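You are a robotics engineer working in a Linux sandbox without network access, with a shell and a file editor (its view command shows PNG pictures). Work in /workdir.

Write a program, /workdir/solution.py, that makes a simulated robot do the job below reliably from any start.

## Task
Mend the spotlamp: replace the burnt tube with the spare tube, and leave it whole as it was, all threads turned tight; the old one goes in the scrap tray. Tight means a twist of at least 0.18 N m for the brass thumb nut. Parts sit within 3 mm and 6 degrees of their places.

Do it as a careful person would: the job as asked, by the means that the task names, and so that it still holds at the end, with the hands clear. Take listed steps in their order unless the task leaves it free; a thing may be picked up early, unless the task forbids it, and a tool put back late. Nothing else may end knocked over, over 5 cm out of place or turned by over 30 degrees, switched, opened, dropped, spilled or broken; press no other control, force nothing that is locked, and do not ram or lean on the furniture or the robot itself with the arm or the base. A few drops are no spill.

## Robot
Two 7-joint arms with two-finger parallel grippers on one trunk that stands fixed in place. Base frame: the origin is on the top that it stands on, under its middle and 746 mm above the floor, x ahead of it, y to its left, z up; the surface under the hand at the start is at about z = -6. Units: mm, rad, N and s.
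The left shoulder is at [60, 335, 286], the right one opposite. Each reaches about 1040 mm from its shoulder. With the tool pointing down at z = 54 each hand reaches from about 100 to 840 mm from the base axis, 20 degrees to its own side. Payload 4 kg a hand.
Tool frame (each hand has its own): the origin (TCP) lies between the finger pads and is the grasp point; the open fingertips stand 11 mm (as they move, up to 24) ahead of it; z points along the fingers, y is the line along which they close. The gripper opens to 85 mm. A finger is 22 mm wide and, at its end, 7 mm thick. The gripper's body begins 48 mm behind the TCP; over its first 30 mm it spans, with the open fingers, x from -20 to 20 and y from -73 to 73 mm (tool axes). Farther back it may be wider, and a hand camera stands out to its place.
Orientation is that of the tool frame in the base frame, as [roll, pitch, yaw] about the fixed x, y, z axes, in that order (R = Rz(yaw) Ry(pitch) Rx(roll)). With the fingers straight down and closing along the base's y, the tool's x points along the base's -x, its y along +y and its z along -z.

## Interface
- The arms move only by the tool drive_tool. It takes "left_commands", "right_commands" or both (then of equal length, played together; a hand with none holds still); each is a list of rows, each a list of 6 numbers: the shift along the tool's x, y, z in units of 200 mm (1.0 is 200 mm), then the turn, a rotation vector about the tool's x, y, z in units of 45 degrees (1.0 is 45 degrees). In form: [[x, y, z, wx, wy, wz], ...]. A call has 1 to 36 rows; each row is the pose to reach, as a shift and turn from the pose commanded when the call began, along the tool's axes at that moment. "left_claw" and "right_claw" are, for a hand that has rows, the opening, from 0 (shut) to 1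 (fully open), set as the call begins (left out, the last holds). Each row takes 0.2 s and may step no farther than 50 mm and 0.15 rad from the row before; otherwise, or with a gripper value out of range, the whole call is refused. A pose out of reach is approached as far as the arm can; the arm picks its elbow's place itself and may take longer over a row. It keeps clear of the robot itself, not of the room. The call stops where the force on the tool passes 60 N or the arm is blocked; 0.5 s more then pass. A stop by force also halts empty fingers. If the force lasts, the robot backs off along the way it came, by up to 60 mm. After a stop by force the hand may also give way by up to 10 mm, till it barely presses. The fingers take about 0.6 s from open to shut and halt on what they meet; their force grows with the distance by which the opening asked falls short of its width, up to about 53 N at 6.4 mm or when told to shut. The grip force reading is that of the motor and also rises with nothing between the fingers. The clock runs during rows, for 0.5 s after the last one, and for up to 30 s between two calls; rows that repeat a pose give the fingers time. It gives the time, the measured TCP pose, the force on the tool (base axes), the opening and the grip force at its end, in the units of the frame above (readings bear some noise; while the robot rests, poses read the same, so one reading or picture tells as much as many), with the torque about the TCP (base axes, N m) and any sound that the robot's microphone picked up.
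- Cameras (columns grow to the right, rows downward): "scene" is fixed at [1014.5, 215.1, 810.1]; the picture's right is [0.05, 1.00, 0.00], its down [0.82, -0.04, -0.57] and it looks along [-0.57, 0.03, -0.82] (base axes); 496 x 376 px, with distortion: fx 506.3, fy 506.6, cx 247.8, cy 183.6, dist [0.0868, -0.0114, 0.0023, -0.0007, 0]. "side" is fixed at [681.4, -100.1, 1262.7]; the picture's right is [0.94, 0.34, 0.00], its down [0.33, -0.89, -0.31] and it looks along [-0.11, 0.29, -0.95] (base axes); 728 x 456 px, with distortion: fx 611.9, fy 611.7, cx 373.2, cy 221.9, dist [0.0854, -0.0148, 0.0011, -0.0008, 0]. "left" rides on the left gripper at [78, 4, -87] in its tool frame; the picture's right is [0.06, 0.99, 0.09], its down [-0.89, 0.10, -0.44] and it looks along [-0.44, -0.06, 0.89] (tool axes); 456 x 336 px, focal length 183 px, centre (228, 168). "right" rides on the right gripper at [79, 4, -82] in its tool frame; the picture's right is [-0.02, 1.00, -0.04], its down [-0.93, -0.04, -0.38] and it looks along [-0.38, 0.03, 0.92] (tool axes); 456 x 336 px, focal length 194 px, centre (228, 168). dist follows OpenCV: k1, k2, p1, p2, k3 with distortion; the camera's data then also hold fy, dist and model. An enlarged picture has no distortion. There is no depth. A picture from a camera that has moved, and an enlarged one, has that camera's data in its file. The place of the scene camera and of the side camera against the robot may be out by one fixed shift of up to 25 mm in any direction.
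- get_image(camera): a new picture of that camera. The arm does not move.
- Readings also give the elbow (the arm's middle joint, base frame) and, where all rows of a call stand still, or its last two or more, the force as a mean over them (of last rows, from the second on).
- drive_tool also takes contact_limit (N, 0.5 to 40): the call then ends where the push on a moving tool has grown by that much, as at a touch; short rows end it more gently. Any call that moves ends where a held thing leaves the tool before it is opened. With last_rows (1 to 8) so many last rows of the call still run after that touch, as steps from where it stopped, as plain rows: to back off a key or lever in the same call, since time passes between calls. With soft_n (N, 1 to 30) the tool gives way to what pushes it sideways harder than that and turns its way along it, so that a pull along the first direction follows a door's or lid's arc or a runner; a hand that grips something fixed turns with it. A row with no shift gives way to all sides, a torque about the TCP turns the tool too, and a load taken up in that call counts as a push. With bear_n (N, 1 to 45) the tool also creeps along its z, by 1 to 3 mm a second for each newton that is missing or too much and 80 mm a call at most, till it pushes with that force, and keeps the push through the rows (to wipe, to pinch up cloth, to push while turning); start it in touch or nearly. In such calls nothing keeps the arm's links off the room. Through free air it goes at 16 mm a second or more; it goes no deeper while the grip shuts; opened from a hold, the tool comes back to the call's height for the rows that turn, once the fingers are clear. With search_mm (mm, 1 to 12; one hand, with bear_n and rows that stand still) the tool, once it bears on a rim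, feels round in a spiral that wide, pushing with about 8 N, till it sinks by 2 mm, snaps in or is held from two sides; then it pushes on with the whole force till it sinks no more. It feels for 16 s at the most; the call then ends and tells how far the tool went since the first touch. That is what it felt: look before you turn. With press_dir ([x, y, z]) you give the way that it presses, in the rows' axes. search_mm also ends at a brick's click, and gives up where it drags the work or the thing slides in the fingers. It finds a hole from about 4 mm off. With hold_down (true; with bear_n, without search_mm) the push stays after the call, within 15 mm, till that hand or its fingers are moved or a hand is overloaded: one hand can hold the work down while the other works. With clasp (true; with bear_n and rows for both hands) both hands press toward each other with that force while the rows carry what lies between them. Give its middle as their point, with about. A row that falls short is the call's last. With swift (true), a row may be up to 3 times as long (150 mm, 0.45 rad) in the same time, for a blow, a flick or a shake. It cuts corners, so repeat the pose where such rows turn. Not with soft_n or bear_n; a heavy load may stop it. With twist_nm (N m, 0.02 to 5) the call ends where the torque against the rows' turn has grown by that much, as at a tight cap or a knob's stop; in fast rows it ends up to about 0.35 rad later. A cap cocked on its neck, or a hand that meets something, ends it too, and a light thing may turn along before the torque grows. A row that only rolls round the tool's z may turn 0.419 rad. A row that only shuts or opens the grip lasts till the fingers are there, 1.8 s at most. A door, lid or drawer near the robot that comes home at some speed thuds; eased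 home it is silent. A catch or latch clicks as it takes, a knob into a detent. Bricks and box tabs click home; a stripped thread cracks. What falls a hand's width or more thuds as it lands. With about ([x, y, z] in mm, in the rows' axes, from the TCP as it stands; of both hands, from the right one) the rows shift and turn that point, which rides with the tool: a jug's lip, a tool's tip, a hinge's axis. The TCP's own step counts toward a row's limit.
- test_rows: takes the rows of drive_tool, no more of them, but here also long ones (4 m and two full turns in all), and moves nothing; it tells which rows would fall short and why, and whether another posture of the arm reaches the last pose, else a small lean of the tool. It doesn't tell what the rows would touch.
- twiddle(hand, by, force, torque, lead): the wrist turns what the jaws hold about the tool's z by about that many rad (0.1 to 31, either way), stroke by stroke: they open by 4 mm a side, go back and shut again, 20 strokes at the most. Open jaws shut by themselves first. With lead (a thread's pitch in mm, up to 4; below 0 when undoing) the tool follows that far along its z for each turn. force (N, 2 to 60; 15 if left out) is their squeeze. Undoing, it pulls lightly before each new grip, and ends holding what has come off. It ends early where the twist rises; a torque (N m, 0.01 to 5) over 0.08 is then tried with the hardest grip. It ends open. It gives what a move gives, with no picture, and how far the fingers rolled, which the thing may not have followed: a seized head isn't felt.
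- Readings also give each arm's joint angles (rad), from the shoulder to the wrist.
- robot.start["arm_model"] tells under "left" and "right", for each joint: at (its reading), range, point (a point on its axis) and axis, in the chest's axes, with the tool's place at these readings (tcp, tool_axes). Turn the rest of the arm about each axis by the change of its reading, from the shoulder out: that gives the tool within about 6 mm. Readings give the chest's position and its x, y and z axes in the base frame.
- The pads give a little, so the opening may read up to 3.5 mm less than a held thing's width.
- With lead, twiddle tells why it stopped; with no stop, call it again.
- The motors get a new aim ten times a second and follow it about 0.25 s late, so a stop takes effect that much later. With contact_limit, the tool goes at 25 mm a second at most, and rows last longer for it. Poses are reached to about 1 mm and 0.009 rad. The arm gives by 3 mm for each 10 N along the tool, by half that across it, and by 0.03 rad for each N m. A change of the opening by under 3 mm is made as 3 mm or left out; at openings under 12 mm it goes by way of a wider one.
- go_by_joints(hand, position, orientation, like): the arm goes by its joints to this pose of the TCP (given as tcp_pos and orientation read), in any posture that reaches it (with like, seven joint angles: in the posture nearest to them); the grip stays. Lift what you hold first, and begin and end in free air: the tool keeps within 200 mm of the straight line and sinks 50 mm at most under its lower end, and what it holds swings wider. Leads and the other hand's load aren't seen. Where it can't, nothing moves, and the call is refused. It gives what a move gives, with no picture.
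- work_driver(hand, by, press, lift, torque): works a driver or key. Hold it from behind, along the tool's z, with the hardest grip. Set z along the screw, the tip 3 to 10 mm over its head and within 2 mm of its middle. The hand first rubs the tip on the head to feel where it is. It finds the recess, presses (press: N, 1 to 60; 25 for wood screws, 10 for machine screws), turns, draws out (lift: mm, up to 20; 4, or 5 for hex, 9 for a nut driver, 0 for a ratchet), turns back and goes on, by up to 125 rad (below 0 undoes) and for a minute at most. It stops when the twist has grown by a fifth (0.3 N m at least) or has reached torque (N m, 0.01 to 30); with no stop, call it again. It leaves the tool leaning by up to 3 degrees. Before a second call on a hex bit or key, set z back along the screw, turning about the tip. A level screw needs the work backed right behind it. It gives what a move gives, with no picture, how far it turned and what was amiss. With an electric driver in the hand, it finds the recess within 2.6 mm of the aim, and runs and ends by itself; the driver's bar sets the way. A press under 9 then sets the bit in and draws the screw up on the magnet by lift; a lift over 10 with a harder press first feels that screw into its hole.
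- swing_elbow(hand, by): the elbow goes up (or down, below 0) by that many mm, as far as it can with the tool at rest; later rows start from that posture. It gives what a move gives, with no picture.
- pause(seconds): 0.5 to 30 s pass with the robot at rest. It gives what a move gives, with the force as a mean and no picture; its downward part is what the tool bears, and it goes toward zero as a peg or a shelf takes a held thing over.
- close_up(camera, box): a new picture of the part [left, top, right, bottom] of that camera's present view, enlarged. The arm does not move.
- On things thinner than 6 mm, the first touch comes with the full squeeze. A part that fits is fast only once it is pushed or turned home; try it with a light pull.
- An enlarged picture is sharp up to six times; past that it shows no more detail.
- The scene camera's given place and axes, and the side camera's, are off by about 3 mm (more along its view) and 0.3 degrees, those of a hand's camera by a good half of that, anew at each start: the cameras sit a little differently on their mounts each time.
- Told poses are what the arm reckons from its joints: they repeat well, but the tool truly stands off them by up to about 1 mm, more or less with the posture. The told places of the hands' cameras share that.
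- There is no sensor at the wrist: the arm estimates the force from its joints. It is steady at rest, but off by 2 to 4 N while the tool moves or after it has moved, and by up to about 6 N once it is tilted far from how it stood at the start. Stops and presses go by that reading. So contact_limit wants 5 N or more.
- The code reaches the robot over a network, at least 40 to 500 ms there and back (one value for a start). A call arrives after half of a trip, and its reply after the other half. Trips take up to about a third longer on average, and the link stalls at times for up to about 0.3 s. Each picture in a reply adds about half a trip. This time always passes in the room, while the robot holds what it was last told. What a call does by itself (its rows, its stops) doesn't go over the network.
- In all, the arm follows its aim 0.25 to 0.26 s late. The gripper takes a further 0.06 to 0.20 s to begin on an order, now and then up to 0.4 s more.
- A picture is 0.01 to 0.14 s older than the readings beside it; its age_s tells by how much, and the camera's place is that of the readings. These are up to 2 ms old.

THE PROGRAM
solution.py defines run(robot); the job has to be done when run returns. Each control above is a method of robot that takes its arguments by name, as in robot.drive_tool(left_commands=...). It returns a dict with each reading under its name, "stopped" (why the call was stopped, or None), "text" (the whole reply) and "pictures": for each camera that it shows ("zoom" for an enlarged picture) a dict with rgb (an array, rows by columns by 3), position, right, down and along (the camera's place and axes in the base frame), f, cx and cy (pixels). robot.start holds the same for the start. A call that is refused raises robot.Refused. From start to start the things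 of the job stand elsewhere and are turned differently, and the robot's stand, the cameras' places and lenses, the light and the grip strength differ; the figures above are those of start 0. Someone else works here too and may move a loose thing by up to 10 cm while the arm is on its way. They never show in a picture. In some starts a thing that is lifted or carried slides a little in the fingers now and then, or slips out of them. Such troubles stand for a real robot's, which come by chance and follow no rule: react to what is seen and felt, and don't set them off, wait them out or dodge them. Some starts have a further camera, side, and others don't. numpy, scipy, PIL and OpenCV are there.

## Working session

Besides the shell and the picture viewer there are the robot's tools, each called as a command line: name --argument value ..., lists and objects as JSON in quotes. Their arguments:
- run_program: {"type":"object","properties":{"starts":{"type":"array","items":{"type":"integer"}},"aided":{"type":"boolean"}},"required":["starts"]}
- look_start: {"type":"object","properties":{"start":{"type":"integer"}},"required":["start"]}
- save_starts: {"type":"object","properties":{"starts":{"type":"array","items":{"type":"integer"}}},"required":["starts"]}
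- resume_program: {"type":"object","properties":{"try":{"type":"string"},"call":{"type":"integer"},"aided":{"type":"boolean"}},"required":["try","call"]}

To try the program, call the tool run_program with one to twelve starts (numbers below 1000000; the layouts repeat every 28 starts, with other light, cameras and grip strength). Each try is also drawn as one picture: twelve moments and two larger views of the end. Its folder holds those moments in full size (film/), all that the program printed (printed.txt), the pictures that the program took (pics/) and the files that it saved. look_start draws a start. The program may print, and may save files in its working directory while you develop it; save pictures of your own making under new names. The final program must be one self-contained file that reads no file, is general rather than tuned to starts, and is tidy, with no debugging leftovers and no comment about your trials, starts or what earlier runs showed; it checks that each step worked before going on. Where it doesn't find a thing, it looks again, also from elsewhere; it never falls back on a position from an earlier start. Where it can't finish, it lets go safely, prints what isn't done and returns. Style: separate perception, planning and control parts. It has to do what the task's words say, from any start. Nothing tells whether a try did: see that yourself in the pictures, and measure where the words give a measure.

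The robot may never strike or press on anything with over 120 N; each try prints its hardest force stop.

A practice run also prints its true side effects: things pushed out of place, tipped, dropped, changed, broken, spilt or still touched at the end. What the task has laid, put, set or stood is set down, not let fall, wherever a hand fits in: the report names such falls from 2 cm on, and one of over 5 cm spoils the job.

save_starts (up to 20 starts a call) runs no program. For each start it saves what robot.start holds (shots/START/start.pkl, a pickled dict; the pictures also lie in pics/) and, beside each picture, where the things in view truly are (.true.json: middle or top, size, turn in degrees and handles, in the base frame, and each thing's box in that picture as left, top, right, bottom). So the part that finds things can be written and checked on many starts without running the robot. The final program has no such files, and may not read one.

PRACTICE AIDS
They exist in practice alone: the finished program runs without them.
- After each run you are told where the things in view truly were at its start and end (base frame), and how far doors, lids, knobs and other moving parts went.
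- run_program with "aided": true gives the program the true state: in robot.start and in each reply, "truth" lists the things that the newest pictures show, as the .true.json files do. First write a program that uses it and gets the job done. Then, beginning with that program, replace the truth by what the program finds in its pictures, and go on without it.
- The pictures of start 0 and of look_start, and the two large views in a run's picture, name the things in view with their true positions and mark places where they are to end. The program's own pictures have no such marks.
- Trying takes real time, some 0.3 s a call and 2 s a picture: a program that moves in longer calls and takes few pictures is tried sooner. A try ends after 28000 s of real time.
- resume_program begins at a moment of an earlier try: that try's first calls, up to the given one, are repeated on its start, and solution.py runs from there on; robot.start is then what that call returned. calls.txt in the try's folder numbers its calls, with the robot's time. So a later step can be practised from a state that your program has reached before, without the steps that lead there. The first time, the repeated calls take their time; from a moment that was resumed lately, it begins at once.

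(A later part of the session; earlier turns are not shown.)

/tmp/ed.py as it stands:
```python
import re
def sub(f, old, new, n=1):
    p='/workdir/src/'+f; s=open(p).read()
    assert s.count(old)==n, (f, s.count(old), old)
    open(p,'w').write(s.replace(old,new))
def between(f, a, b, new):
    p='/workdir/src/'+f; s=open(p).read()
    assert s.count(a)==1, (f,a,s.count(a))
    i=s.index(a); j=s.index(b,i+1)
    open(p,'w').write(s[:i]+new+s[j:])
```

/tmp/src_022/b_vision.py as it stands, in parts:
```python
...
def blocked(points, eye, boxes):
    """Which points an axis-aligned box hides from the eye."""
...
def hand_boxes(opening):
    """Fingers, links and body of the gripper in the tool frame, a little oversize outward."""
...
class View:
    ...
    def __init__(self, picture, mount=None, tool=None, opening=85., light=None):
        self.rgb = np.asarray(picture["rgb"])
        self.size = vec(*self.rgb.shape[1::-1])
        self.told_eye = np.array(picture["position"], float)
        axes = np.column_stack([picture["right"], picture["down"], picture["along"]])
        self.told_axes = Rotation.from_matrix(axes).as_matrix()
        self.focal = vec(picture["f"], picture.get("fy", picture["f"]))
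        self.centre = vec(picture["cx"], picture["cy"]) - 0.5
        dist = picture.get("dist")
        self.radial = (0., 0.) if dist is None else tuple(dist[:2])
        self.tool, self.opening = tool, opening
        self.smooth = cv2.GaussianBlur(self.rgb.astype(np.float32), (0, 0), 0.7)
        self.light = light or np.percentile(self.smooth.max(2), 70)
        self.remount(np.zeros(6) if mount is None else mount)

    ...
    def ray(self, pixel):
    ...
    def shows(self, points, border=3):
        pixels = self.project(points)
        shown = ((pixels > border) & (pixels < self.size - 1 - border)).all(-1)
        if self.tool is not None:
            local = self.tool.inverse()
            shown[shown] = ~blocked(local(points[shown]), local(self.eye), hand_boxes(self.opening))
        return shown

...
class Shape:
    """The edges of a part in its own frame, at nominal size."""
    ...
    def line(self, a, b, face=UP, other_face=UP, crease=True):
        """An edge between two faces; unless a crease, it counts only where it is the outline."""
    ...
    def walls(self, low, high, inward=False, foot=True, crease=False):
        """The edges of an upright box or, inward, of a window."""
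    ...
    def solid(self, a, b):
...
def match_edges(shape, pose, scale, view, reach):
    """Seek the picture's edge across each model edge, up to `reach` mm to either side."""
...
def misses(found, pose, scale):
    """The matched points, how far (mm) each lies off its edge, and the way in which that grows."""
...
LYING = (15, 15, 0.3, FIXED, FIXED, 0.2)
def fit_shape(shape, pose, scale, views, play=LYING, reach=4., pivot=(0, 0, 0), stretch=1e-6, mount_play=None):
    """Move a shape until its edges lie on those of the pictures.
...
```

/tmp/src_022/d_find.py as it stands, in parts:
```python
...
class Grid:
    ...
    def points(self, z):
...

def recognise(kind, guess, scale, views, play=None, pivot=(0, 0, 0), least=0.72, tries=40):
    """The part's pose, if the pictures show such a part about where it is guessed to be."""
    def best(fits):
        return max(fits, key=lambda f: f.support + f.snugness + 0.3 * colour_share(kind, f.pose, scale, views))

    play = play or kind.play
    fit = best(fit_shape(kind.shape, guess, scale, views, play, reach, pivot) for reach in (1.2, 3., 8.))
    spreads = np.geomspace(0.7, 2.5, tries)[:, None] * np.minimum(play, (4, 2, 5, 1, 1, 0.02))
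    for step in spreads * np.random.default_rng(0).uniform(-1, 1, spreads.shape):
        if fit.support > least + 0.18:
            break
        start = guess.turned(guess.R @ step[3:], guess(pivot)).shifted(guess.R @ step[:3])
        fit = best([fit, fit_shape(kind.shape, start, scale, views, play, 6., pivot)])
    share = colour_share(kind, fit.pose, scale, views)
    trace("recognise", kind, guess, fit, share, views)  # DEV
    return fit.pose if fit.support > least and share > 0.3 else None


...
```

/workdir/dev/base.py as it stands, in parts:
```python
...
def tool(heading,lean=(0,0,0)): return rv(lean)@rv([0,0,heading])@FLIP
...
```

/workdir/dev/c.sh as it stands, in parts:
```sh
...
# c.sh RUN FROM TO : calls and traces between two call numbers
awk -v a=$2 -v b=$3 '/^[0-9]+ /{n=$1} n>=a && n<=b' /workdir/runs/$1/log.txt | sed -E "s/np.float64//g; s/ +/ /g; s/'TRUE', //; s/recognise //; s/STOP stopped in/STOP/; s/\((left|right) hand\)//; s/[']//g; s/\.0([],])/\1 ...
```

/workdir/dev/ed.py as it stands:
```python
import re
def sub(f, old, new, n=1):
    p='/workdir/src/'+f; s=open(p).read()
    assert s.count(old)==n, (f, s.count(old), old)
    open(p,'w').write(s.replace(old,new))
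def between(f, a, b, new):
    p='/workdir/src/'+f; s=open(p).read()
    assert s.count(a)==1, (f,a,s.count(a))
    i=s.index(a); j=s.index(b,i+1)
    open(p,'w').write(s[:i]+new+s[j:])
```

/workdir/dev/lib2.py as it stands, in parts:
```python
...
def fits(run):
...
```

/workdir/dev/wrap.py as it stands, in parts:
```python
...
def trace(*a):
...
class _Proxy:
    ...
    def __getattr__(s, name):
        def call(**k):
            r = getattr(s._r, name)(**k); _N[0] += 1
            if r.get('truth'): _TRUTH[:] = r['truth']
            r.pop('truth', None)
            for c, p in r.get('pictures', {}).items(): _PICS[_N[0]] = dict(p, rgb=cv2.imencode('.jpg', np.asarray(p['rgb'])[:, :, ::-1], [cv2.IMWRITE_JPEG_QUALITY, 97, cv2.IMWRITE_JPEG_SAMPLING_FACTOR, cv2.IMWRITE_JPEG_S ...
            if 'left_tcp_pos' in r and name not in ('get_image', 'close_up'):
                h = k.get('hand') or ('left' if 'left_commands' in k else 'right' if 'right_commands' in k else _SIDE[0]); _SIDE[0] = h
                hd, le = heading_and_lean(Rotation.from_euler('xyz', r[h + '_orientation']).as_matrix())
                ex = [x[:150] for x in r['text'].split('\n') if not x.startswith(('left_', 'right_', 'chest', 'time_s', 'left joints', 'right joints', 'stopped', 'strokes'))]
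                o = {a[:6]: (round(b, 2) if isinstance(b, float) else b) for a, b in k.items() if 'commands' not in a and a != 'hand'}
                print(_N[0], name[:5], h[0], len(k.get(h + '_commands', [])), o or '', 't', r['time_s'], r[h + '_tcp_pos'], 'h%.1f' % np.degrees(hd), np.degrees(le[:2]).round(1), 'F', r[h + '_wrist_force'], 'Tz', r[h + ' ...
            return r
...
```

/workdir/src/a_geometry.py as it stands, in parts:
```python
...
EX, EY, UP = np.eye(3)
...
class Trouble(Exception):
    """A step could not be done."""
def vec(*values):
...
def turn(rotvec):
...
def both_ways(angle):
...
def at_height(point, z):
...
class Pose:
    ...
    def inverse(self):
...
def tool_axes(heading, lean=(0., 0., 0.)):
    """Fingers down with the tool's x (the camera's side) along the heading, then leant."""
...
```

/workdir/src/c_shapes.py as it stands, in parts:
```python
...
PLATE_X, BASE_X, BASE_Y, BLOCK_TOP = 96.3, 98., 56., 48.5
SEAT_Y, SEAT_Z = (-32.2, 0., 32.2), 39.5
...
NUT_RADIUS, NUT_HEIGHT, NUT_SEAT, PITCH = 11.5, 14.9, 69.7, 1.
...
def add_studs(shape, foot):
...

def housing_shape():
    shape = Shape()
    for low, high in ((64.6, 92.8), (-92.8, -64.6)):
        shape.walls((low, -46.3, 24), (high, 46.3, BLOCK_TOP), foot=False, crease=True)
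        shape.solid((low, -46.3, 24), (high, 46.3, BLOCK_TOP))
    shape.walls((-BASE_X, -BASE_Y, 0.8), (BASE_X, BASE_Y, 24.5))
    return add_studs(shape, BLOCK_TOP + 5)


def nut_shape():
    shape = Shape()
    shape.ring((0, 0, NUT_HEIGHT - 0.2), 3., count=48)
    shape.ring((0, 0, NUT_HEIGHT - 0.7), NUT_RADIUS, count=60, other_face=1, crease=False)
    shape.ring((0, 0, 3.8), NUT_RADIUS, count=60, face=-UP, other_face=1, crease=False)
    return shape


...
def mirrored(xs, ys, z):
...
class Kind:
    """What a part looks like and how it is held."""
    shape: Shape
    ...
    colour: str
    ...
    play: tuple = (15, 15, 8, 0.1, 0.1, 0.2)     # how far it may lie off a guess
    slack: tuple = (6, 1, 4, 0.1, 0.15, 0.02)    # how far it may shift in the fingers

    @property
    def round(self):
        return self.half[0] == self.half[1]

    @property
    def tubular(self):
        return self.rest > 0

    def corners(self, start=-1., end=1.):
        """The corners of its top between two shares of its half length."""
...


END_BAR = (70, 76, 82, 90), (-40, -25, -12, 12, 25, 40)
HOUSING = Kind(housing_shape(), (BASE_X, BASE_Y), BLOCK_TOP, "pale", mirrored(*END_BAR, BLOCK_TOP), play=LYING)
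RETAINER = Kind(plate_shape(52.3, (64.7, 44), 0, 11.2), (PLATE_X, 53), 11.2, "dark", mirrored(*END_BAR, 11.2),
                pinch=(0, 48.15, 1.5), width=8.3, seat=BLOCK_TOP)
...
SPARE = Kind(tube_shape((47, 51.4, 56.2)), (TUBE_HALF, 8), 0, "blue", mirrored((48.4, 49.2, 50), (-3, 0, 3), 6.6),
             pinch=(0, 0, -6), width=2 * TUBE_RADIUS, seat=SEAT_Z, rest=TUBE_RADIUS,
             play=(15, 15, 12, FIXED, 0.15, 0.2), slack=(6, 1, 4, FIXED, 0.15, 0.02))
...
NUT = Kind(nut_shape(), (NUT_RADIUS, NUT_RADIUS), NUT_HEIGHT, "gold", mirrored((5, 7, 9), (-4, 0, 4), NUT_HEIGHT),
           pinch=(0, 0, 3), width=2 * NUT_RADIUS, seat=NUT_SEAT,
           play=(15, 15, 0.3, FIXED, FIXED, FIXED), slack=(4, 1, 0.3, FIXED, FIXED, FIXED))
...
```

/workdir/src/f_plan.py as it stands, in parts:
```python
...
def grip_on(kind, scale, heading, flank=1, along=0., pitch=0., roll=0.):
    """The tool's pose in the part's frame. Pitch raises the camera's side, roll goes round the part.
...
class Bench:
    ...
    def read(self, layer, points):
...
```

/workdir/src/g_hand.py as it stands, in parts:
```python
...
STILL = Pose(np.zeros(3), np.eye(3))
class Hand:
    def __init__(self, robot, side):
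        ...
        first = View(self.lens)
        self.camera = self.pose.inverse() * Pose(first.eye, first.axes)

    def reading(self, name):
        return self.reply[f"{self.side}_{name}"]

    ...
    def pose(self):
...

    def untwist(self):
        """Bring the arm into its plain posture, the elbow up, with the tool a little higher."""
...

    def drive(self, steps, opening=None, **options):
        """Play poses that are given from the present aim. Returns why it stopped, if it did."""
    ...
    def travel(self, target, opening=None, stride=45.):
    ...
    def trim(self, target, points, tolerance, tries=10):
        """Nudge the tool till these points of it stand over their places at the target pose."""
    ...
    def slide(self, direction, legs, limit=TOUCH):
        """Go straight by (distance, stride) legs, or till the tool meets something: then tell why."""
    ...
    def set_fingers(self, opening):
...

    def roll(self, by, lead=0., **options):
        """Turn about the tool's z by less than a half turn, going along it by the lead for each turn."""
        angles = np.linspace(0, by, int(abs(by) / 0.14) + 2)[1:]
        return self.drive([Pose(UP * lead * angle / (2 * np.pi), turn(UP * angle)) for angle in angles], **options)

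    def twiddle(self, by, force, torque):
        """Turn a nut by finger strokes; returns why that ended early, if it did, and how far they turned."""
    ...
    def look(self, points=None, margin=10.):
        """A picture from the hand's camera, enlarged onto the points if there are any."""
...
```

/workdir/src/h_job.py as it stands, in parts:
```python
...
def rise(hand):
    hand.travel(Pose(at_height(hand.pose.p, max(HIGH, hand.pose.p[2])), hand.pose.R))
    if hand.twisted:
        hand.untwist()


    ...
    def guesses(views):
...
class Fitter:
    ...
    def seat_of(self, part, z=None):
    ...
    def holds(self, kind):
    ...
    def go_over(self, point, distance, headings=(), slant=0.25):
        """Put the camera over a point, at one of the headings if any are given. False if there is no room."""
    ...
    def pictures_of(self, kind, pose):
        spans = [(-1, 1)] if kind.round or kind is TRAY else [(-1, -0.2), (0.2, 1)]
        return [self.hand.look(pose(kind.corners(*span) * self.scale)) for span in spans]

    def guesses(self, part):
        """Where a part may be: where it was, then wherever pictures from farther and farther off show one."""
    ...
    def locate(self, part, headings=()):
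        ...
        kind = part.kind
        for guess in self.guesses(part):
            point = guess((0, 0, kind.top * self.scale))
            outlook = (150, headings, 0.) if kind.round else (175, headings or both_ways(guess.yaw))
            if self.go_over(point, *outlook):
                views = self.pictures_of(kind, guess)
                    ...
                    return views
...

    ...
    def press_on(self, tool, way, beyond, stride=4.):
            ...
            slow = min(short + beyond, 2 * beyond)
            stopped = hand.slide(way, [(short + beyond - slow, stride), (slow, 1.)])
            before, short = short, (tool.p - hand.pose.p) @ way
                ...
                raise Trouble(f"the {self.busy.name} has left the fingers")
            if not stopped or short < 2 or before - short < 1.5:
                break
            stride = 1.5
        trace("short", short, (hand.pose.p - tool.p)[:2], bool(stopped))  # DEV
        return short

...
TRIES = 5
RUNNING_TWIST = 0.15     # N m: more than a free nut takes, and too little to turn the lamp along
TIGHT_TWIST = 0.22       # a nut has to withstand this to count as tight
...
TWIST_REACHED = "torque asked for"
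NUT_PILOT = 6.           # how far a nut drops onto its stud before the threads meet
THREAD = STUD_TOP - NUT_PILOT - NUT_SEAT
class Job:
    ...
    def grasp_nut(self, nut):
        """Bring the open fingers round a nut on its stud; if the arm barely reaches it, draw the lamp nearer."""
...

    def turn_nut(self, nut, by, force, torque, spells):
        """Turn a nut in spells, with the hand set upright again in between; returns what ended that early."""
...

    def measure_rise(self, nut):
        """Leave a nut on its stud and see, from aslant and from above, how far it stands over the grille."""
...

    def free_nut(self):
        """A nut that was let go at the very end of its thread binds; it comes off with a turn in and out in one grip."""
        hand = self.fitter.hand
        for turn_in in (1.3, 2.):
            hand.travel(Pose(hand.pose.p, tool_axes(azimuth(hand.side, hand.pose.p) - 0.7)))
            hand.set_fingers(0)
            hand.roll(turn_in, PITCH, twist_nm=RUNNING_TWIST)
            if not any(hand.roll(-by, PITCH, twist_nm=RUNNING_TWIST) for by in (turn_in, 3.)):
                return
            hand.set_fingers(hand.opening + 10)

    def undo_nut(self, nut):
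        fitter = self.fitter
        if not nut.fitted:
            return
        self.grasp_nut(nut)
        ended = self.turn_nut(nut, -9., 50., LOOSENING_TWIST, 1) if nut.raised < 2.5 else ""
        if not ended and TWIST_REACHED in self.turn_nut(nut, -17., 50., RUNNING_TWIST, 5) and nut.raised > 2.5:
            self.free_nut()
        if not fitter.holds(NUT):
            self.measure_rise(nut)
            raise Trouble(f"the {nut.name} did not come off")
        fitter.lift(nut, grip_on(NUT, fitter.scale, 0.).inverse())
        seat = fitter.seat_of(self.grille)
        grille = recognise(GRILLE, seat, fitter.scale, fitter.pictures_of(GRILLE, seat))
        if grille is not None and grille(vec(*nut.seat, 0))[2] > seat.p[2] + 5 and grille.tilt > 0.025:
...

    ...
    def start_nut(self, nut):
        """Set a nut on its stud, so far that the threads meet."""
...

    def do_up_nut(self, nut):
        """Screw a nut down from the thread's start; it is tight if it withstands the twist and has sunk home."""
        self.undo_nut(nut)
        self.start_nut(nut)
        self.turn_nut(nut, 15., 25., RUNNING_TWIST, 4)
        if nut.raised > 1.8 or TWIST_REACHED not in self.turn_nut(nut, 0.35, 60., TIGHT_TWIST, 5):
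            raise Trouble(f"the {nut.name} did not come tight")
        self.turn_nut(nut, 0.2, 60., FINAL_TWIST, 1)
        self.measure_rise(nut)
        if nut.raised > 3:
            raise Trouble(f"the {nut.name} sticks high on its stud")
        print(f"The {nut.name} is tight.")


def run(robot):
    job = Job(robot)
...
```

```bash
cd /workdir && cat > /tmp/e3.py <<'E'
exec(open('/workdir/dev/ed.py').read())
sub('b_vision.py','''        self.tool, self.opening = tool, opening
''','''        self.tool, self.opening = tool, opening  # DEV
        self.covers = [] if tool is None else [(tool, hand_boxes(opening))]   # what is in the way: (frame, boxes)
''')
sub('b_vision.py','''        if self.tool is not None:
            local = self.tool.inverse()
            shown[shown] = ~blocked(local(points[shown]), local(self.eye), hand_boxes(self.opening))
''','''        for frame, boxes in self.covers:
            local = frame.inverse()
            shown[shown] = ~blocked(local(points[shown]), local(self.eye), boxes)
''')
between('c_shapes.py','def housing_shape','def nut_shape','''def housing_shape():
    shape = Shape()
    for s in (-1, 1):
        low, high = sorted((s * 64.6, s * 92.8))
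        shape.walls((low, -46.3, 24), (high, 46.3, BLOCK_TOP), foot=False, crease=True)
        shape.solid((low, -46.3, 24), (high, 46.3, BLOCK_TOP))
        shape.line((-62, s * 48.4, 24.5), (62, s * 48.4, 24.5))
        for y, side in product(SEAT_Y, (-4.4, 4.4)):
            shape.line((s * 64.6, y + side, BLOCK_TOP), (s * 73.4, y + side, BLOCK_TOP))
    shape.walls((-BASE_X, -BASE_Y, 0.8), (BASE_X, BASE_Y, 24.5))
    return add_studs(shape, BLOCK_TOP + 5)


''')
sub('g_hand.py','''        self.camera = self.pose.inverse() * Pose(first.eye, first.axes)
''','''        self.camera = self.pose.inverse() * Pose(first.eye, first.axes)
        edge = self.pose.R.T @ first.ray((first.centre[0], 0))
        self.foresight = edge[0] / edge[2]   # how far the camera sees ahead of itself, as a share of the distance
''')
sub('g_hand.py','''    @property
    def twisted(self):''','''    @property
    def twist(self):
        """The torque that resists a clockwise turn of the upright tool."""
        return self.reading("wrist_torque")[2]

    @property
    def contorted(self):''')
sub('g_hand.py','def untwist(self)','def straighten(self)')
sub('h_job.py','hand.twisted','hand.contorted',2)
sub('h_job.py','hand.untwist()','hand.straighten()')
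sub('g_hand.py','def roll(self, by, lead=0., **options):','def roll(self, by, stride=0.14, **options):')
sub('g_hand.py','''by less than a half turn, going along it by the lead for each turn."""''','''by less than a half turn, following a nut's thread."""''')
sub('g_hand.py','int(abs(by) / 0.14)','int(abs(by) / stride)')
sub('g_hand.py','UP * lead * angle','UP * PITCH * angle')
sub('h_job.py','''        return [self.hand.look(pose(kind.corners(*span) * self.scale)) for span in spans]
''','''        views = [self.hand.look(pose(kind.corners(*span) * self.scale)) for span in spans]
        if self.held is not None:
            load = self.busy.kind
            size = vec(*load.half, load.rest) * self.scale + 1.5
            for view in views:
                view.covers.append((self.hand.pose * self.held, [(-size, size + load.top * self.scale * UP)]))
        return views
''')
sub('h_job.py','''        for guess in self.guesses(part):
            point = guess((0, 0, kind.top * self.scale))
            outlook = (150, headings, 0.) if kind.round else (175, headings or both_ways(guess.yaw))
            if self.go_over(point, *outlook):''','''        slant = max((kind.half[0] * self.scale + 10) / 175 - self.hand.foresight, 0.25)
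        for guess in self.guesses(part):
            outlook = (150, headings, 0.) if kind.round else (175, headings or both_ways(guess.yaw), slant)
            if self.go_over(guess((0, 0, kind.top * self.scale)), *outlook):''')
sub('h_job.py','if not stopped or short < 2 or before - short < 1.5:','if short < 2 or before - short < 1.5:')
sub('h_job.py','            stopped = hand.slide(way, [(short','            hand.slide(way, [(short')
sub('h_job.py','(hand.pose.p - tool.p)[:2], bool(stopped))','(hand.pose.p - tool.p)[:2])')
between('h_job.py','    def turn_nut(self','    def measure_rise','''    def stand_over(self, nut, least_rise=0.):
        """Set the open hand upright round a nut on its stud, with its wrist clear of the stops."""
        fitter, hand = self.fitter, self.fitter.hand
        lowest = (fitter.seat_of(nut, NUT_SEAT) * grip_on(NUT, fitter.scale, 0.)).p[2]
        point = at_height(nut.pose.p, np.clip(hand.pose.p[2], lowest + least_rise, lowest + THREAD + 1))
        upright = Pose(point, tool_axes(hand.heading + np.clip(hand.wrist, -2.2, 2.2) - hand.wrist))
        hand.travel(upright)
        hand.trim(upright, [(0, 0, 20), (0, 0, -40)], 0.6, 5)

    def run_nut(self, nut, by, spells):
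        """Spin a free nut along its thread, in spells. Returns whether it came up against something."""
        fitter = self.fitter
        for _ in range(spells):
            self.stand_over(nut)
            ended, rolled = fitter.hand.twiddle(by, 50., RUNNING_TWIST)
            nut.raised = np.clip(nut.raised - rolled * PITCH / (2 * np.pi), 0, THREAD)
            if "nothing" in ended or "left the" in ended:
                fitter.busy, nut.fitted = nut, False
                raise Trouble(f"the {nut.name} has left the fingers")
            if ended:
                return "torque asked for" in ended
        return False

    def wrench_nut(self, nut, way, bearing, enough):
        """Give a seated nut a slow, hard turn, bearing down so that the lamp stays put. Returns the twist it took."""
        hand = self.fitter.hand
        self.stand_over(nut, 2.)
        hand.set_fingers(0)
        hand.drive([STILL] * 5, bear_n=bearing)
        slack, most = hand.twist, 0.
        for _ in range(3):
            hand.roll(way * 0.16, 0.025, bear_n=bearing, twist_nm=enough + 0.15)
            most = max(most, way * (hand.twist - slack))
            if most > enough:
                break
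        hand.drive([Pose(-2 * UP, np.eye(3))] * 3, hand.opening + 10)
        trace("wrench", slack, most)  # DEV
        return most

''')
between('h_job.py','    def free_nut(self','        if not fitter.holds(NUT):\n            self.measure_rise','''    def free_nut(self):
        """A nut that was let go at the very end of its thread binds; a turn in and out in one grip frees it."""
        hand = self.fitter.hand
        for turn_in in (1.3, 2., 2.):
            hand.travel(Pose(hand.pose.p, tool_axes(hand.heading - hand.wrist - 0.7)))
            hand.set_fingers(0)
            hand.roll(turn_in)
            if not any(hand.roll(-by, twist_nm=0.2) for by in (turn_in, 3.)):
                return
            hand.set_fingers(hand.opening + 10)

    def undo_nut(self, nut):
        fitter = self.fitter
        if not nut.fitted:
            return
        self.grasp_nut(nut)
        for bearing in BEARINGS:
            if nut.raised < 2.5:
                self.wrench_nut(nut, -1, bearing, LOOSENING_TWIST)
            if not self.run_nut(nut, -17., 5):
                break
            if nut.raised > 2.5:
                self.free_nut()
                break
''')
between('h_job.py','    def do_up_nut(self','def run(robot)','''    def do_up_nut(self, nut):
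        """Screw a nut down from the thread's start. It is tight if it took the twist, turns no further and is home."""
        self.undo_nut(nut)
        self.start_nut(nut)
        for bearing in BEARINGS:
            if (self.run_nut(nut, 15., 4) and nut.raised < 1.8
                    and self.wrench_nut(nut, 1, bearing, FULL_TWIST) > LEAST_TWIST and self.run_nut(nut, 0.35, 1)):
                self.measure_rise(nut)
                if nut.raised < 3:
                    return print(f"The {nut.name} is tight.")
                break
        raise Trouble(f"the {nut.name} did not come tight on the grille")


''')
between('h_job.py','RUNNING_TWIST = 0.15','NUT_PILOT =','''RUNNING_TWIST = 0.12     # N m: more than a free nut takes, and too little to turn the lamp along
FULL_TWIST = 0.4         # what a nut is tightened to, unless the pads slip first
LEAST_TWIST = 0.23       # what it has to take to count as tight
LOOSENING_TWIST = 0.7
BEARINGS = (12, 12, 7, 17, 12)   # N: the push on a nut in one hard turn after another
''')
E
python3 /tmp/e3.py; grep -n "view\.tool\|\.opening" src/d_find.py src/f_plan.py; sed -i "s/'j1 %.1f' % (r\[h + '_joint angles'\]\[0\] + azimuth(h, vec(\*r\[h + '_tcp_pos'\])))/'j1 %.1f e%.0f' % (r[h + '_joint angles'][0] + azimuth(h, vec(*r[h + '_tcp_pos'])), r[h + '_elbow'][2])/" dev/wrap.py
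cat > /tmp/h.py <<'E'
import sys; sys.argv=['x']
exec(open('/workdir/dev/lib2.py').read())
np.set_printoptions(precision=1,suppress=True)
for s in (1,3,6,8,10,19,22,24,26,27):
    F,P,get,_=fits(f'023_start{s}');o=[]
    for i in [k for k,f in enumerate(F) if f[2]=='HOUSING'][:4]:
        kind,g,f,sc,V=get(i)
        if 13<V[0].opening<17:
            for v in V:
                size=vec(72,8,7.4)*sc+1.5; v.covers.append((v.tool*grip_on(SPARE,sc,0).inverse(),[(-size,size)]))
        fit=max((fit_shape(HOUSING.shape,g,sc,V,HOUSING.play,r) for r in (1.2,3,8)),key=lambda f:f.support+f.snugness)
        o.append('%.2f %s'%(fit.support,(f.inverse()*fit.pose).p[:2]))
    print(s,*o)
E
python3 /tmp/h.py; grep -h HOUSING runs/023_start*/log.txt | grep -oE 'sup [0-9.]+' | sort | uniq -c | awk '{printf "%s:%s ",$3,$1}'
```

```text
1 0.77 [-0.  0.] 0.83 [0. 0.] 0.94 [0. 0.] 0.77 [-0.  0.]
3 0.75 [0. 0.] 0.80 [0. 0.] 0.85 [0. 0.] 0.76 [0. 0.]
6 0.75 [-0.2  0. ] 0.79 [0. 0.] 0.94 [0. 0.] 0.80 [ 0.2 -0. ]
8 0.75 [-0.1 -0. ] 0.78 [0.1 0.1] 0.77 [0.1 0.1] 0.78 [0.1 0.2]
10 0.84 [-0.1  0. ] 0.92 [0. 0.] 0.95 [0. 0.] 0.82 [-0.2  0. ]
19 0.81 [-0.  0.] 0.80 [ 0. -0.] 0.84 [0.1 0. ] 0.81 [-0.  0.]
22 0.80 [-0.  0.] 0.84 [0. 0.] 0.92 [0.1 0. ] 0.82 [-0.  0.]
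24 0.80 [-0.  0.] 0.79 [-0.  0.] 0.81 [0.1 0. ] 0.79 [-0.  0.]
26 0.77 [-0.1  0. ] 0.77 [0. 0.] 0.85 [ 0.1 -0. ] 0.78 [-0.3 -0. ]
27 0.77 [-0.  0.] 0.76 [0. 0.] 0.83 [0.1 0. ] 0.78 [-0.  0.]
0.24:1 0.32:1 0.38:1 0.55:2 0.56:3 0.57:4 0.59:4 0.63:1 0.65:1 0.74:2 0.78:2 0.80:1 0.81:2 0.82:2 0.83:4 0.84:1 0.85:3 0.86:1 0.88:3 0.89:2 0.90:2 0.92:3 0.93:2 0.94:3 0.95:3 0.96:1 
```

```bash
cd /workdir && cat > /tmp/h2.py <<'E'
import sys; sys.argv=['x']
exec(open('/workdir/dev/lib2.py').read())
from collections import defaultdict
D=defaultdict(list)
for s in (1,3,6,8,10,19,22,24,26,27):
    F,P,get,_=fits(f'023_start{s}')
    for i in [k for k,f in enumerate(F) if f[2]=='HOUSING'][:1]:
        kind,g,f,sc,V=get(i)
        for v in V:
            m=match_edges(HOUSING.shape,f,sc,v,2.5)
            if m is None: continue
            pts,err,slope=misses(m,f,sc)
            for l,e,w,n,sl in zip(m.local,err,m.weights,m.numbers if hasattr(m,'numbers') else m.edges,slope@f.R):
                key=(round(abs(l[1]),1),l[2]) if abs(sl[1])>abs(sl[0]) else ('x',round(abs(l[0]),1),l[2])
                D[key].append((e*np.sign(sl[1]*l[1] if key[0]!='x' else sl[0]*l[0]),w))
for k,a in D.items():
    a=np.array(a)
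    if len(a)>40: print(k,len(a),'err',np.percentile(a[:,0],[20,50,80]).round(2),'strong %.2f'%(a[:,1]>.15).mean())
E
python3 /tmp/h2.py | sed 's/np.float64//g'
```

```text
((46.3), (48.5)) 363 err [-0.04  0.15  0.48] strong 0.97
('x', (64.6), (48.5)) 740 err [-0.11 -0.    0.45] strong 1.00
('x', (92.8), (48.5)) 518 err [-0.21 -0.11  0.01] strong 0.84
((48.4), (24.5)) 1179 err [0.57 0.71 0.84] strong 1.00
((36.6), (48.5)) 117 err [0.07 0.15 0.23] strong 1.00
((27.8), (48.5)) 117 err [-1.15 -1.07 -1.  ] strong 1.00
((4.4), (48.5)) 119 err [1.68 1.84 1.96] strong 1.00
((56.0), (24.5)) 1686 err [0.04 0.11 0.2 ] strong 0.96
((1.8), (81.0)) 84 err [-0.89 -0.53  0.03] strong 1.00
((1.6), (81.0)) 54 err [-0.59 -0.25  0.23] strong 1.00
('x', (84.9), (81.0)) 42 err [-0.55 -0.45 -0.19] strong 1.00
```

```bash
cd /workdir && cat > /tmp/e4.py <<'E'
exec(open('/workdir/dev/ed.py').read())
between('c_shapes.py','        shape.line((-62, s * 48.4','    shape.walls((-BASE_X','''        shape.line((-62, s * 47.7, 24.5), (62, s * 47.7, 24.5))
''')
sub('c_shapes.py','''    # how far it may shift in the fingers
''','''    # how far it may shift in the fingers
    least: float = 0.72                          # the share of its edges that has to show
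''')
sub('c_shapes.py','''mirrored(*END_BAR, BLOCK_TOP), play=LYING)''','''mirrored(*END_BAR, BLOCK_TOP),
               play=LYING, least=0.64)''')
sub('d_find.py','least=0.72, tries=40','least=None, tries=40')
sub('d_find.py','    play = play or kind.play\n','    play, least = play or kind.play, least or kind.least\n')
E
python3 /tmp/e4.py; python3 /tmp/h.py; sed -n '/^def guess_places/,/^def bare/p' src/d_find.py;  for k in RETAINER SCREEN GRILLE SPARE BURNT NUT TRAY STUDS; do echo -n "$k "; grep -h " $k " runs/023_start*/log.txt | grep -oE 'sup [0-9.]+' | cut -c5- | sort | head -14 | tr '\n' ' '; echo; done
```

```text
1 0.91 [ 0. -0.] 0.96 [ 0. -0.] 0.98 [-0. -0.] 0.92 [ 0. -0.]
3 0.87 [-0. -0.] 0.94 [-0. -0.] 0.96 [ 0. -0.] 0.86 [ 0. -0.]
6 0.95 [ 0. -0.] 0.97 [ 0. -0.] 0.98 [-0.  0.] 0.97 [-0. -0.]
8 0.83 [0.  0.1] 0.83 [-0.  0.] 0.83 [-0.  0.] 0.82 [-0.  0.]
10 0.97 [ 0. -0.] 0.98 [-0. -0.] 0.97 [-0. -0.] 0.96 [ 0. -0.]
19 0.94 [-0. -0.] 0.95 [ 0. -0.] 0.95 [ 0. -0.] 0.95 [-0. -0.]
22 0.94 [-0. -0.] 0.97 [-0. -0.] 0.95 [ 0. -0.] 0.96 [-0.  0.]
24 0.94 [-0. -0.] 0.96 [ 0. -0.] 0.96 [0. 0.] 0.95 [-0. -0.]
26 0.96 [ 0. -0.] 0.97 [ 0. -0.] 0.96 [0. 0.] 0.95 [ 0. -0.]
27 0.93 [ 0. -0.] 0.95 [ 0. -0.] 0.93 [ 0. -0.] 0.91 [ 0. -0.]
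def guess_places(kind, scale, view, foot, centre, radius):
    """Rough poses, best first, at which a wide picture seems to show such a part lying at this height."""
    z = foot + kind.top * scale
    if kind.round:
        guesses = [level(at_height(view.on_plane(pixels.mean(0), z - 5), foot), 0.)
                   for pixels in blobs(view, "gold", z, (13, 50))]
    else:
        guesses = search_shape(kind.shape, scale, view, foot, kind.top, centre, radius,
                               np.linspace(0, np.pi, 72, endpoint=False), count=8, cell=2.)
    if kind is SPARE:
        span = 2 * BAND_X * scale
        guesses += [pose.shifted(-5 * UP) for pose in paired_blobs(view, "blue", z + 5, (2, 18), (0.9 * span, 1.2 * span))]
    fits = [fit_shape(kind.shape, guess, scale, [view], kind.play if kind.tubular else LYING, 7.)
            for guess in guesses if apart(guess.p, centre) < radius]
    shares = [colour_share(kind, fit.pose, scale, [view]) for fit in fits]
    rated = [(fit.support + 0.4 * share, fit.pose) for fit, share in zip(fits, shares) if share > 0.2]
    trace("rated", [(round(r, 2), g.p.round()) for r, g in sorted(rated, key=lambda pair: -pair[0])[:3]])  # DEV
    return distinct([pose for rating, pose in sorted(rated, key=lambda pair: -pair[0]) if rating > 0.65], 12)


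def fit_shut_lamp(guess, view):
    """The shut lamp's pose and size in one picture from above; the two are not yet told apart well."""
    yaws = guess.yaw + np.arange(-0.2, 0.21, 0.025)
    fits = [fit_shape(SHUT_LAMP, pose, scale, [view], stretch=0.05) for scale in np.arange(0.91, 1.14, 0.03)
            for pose in search_shape(SHUT_LAMP, scale, view, guess.p[2], NUT_SEAT, guess.p, 50, yaws, 1)]
    return max(fits, key=lambda fit: fit.support, default=Fit(guess, 1.))


def burnt_seat(lamp, scale, views):
    """Which of the lamp's seats holds the tube whose ends are blackened."""
    def brightness(y):
        marks = lamp((BURNT.marks + (0, y, SEAT_Z)) * scale)
        return np.median(np.concatenate([view.colours(view.project(marks))[view.shows(marks)] for view in views]))

    ranked = sorted(SEAT_Y, key=brightness)
    return ranked[0] if brightness(ranked[0]) < 0.7 * brightness(ranked[1]) else None


def bare_table(views, grid, lamp):
RETAINER 0.85 0.87 0.89 0.90 0.91 0.91 0.92 0.93 0.94 0.94 0.94 0.94 0.95 0.95 
SCREEN 0.93 0.93 0.94 0.94 0.95 0.95 0.95 0.96 0.96 0.96 0.97 0.97 0.97 0.97 
GRILLE 0.11 0.38 0.40 0.49 0.51 0.57 0.67 0.71 0.81 0.83 0.85 0.85 0.87 0.87 
SPARE 0.07 0.22 0.32 0.50 0.83 0.84 0.92 0.92 0.93 0.93 0.93 0.93 0.94 0.94 
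BURNT 0.29 0.30 0.34 0.76 0.77 0.84 0.84 0.85 0.85 0.85 0.86 0.87 0.87 0.87 
NUT 0.62 0.67 0.84 0.84 0.86 0.87 0.89 0.89 0.90 0.90 0.91 0.91 0.91 0.91 
TRAY 0.64 0.89 0.90 0.91 0.91 0.91 0.91 0.91 0.91 0.92 0.94 0.96 0.98 0.98 
STUDS 0.74 0.76 0.79 0.80 0.83 0.84 0.85 0.85 0.85 0.85 0.85 0.85 0.86 0.88 
```

```bash
cd /workdir && echo "Hand.foresight = 0.3" >> dev/wrap.py && python3 dev/build.py resume 023_start22 11
```

```text
resume runs/023_start22 at call 297
```

```bash
cd /workdir && ls && wc -l src/*.py
```

```text
dev
pics
runs
shots
solution.py
src
start0
view
  134 src/a_geometry.py
  259 src/b_vision.py
  156 src/c_shapes.py
  235 src/d_find.py
  246 src/f_plan.py
  167 src/g_hand.py
  699 src/h_job.py
 1896 total
```

resume_program --try "runs/023_start22" --call 297 --aided true

```text
start 22: the program ran to its end; ended at 1894 s after 399 calls; force stops 0; side effects: uv rest tipped; uv housing on the floor; uv rest on the floor; uv retainer on the floor; uv screen on the floor; uv grille on the floor; picture: runs/026_start22/film.png
truly, at the start (base frame, mm): lamp housing middle [661.0, 153.0, 34.0], turned 31.0 degrees; tube middle [677.0, 125.0, 33.0], turned 31.0 degrees; spare tube middle [812.0, 272.0, 1.0], turned -141.0 degrees; tube middle [645.0, 179.0, 33.0], turned 31.0 degrees; tube retainer middle [661.0, 153.0, 47.0], turned 31.0 degrees; filter screen middle [661.0, 153.0, 64.0], turned 31.0 degrees; safety grille middle [661.0, 153.0, 72.0], turned 31.0 degrees; brass thumb nut middle [587.0, 108.0, 72.0], turned 155.0 degrees; brass thumb nut middle [735.0, 197.0, 70.0], turned 31.0 degrees; burnt tube middle [661.0, 152.0, 33.0], turned 31.0 degrees; scrap top [748.0, 419.0, -3.0], turned -174.0 degrees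; spotlamp leaflet middle [435.0, 431.0, 129.0], turned 42.0 degrees; ointment mill leaflet middle [245.0, 575.0, 129.0], turned -138.0 degrees
truly, at the end (base frame, mm): lamp housing middle [1161.0, -375.0, -695.0], turned 35.0 degrees; tube middle [1143.0, -349.0, -694.0], turned 35.0 degrees; spare tube middle [1160.0, -374.0, -700.0], turned -145.0 degrees; tube middle [1178.0, -399.0, -707.0], turned 35.0 degrees; tube retainer middle [1159.0, -373.0, -708.0], turned 35.0 degrees; filter screen middle [1157.0, -370.0, -724.0], turned 35.0 degrees; safety grille middle [1156.0, -368.0, -732.0], turned 35.0 degrees; brass thumb nut middle [1085.0, -418.0, -734.0], turned -163.0 degrees; brass thumb nut middle [1227.0, -319.0, -731.0], turned -102.0 degrees; burnt tube middle [813.0, 437.0, 5.0], turned -48.0 degrees; scrap top [820.0, 446.0, -3.0], turned -136.0 degrees
Setback: the far thumb nut did not come tight on the grille.
Setback: the far thumb nut did not come off.
The far thumb nut is tight.
Setback: the near thumb nut has left the fingers.
Setback: the near thumb nut is not to be found.
Setback: the near thumb nut is not to be found.
Setback: the near thumb nut is not to be found.
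Setback: the near thumb nut is not to be found.
Not done: screw the near thumb nut tight.
```

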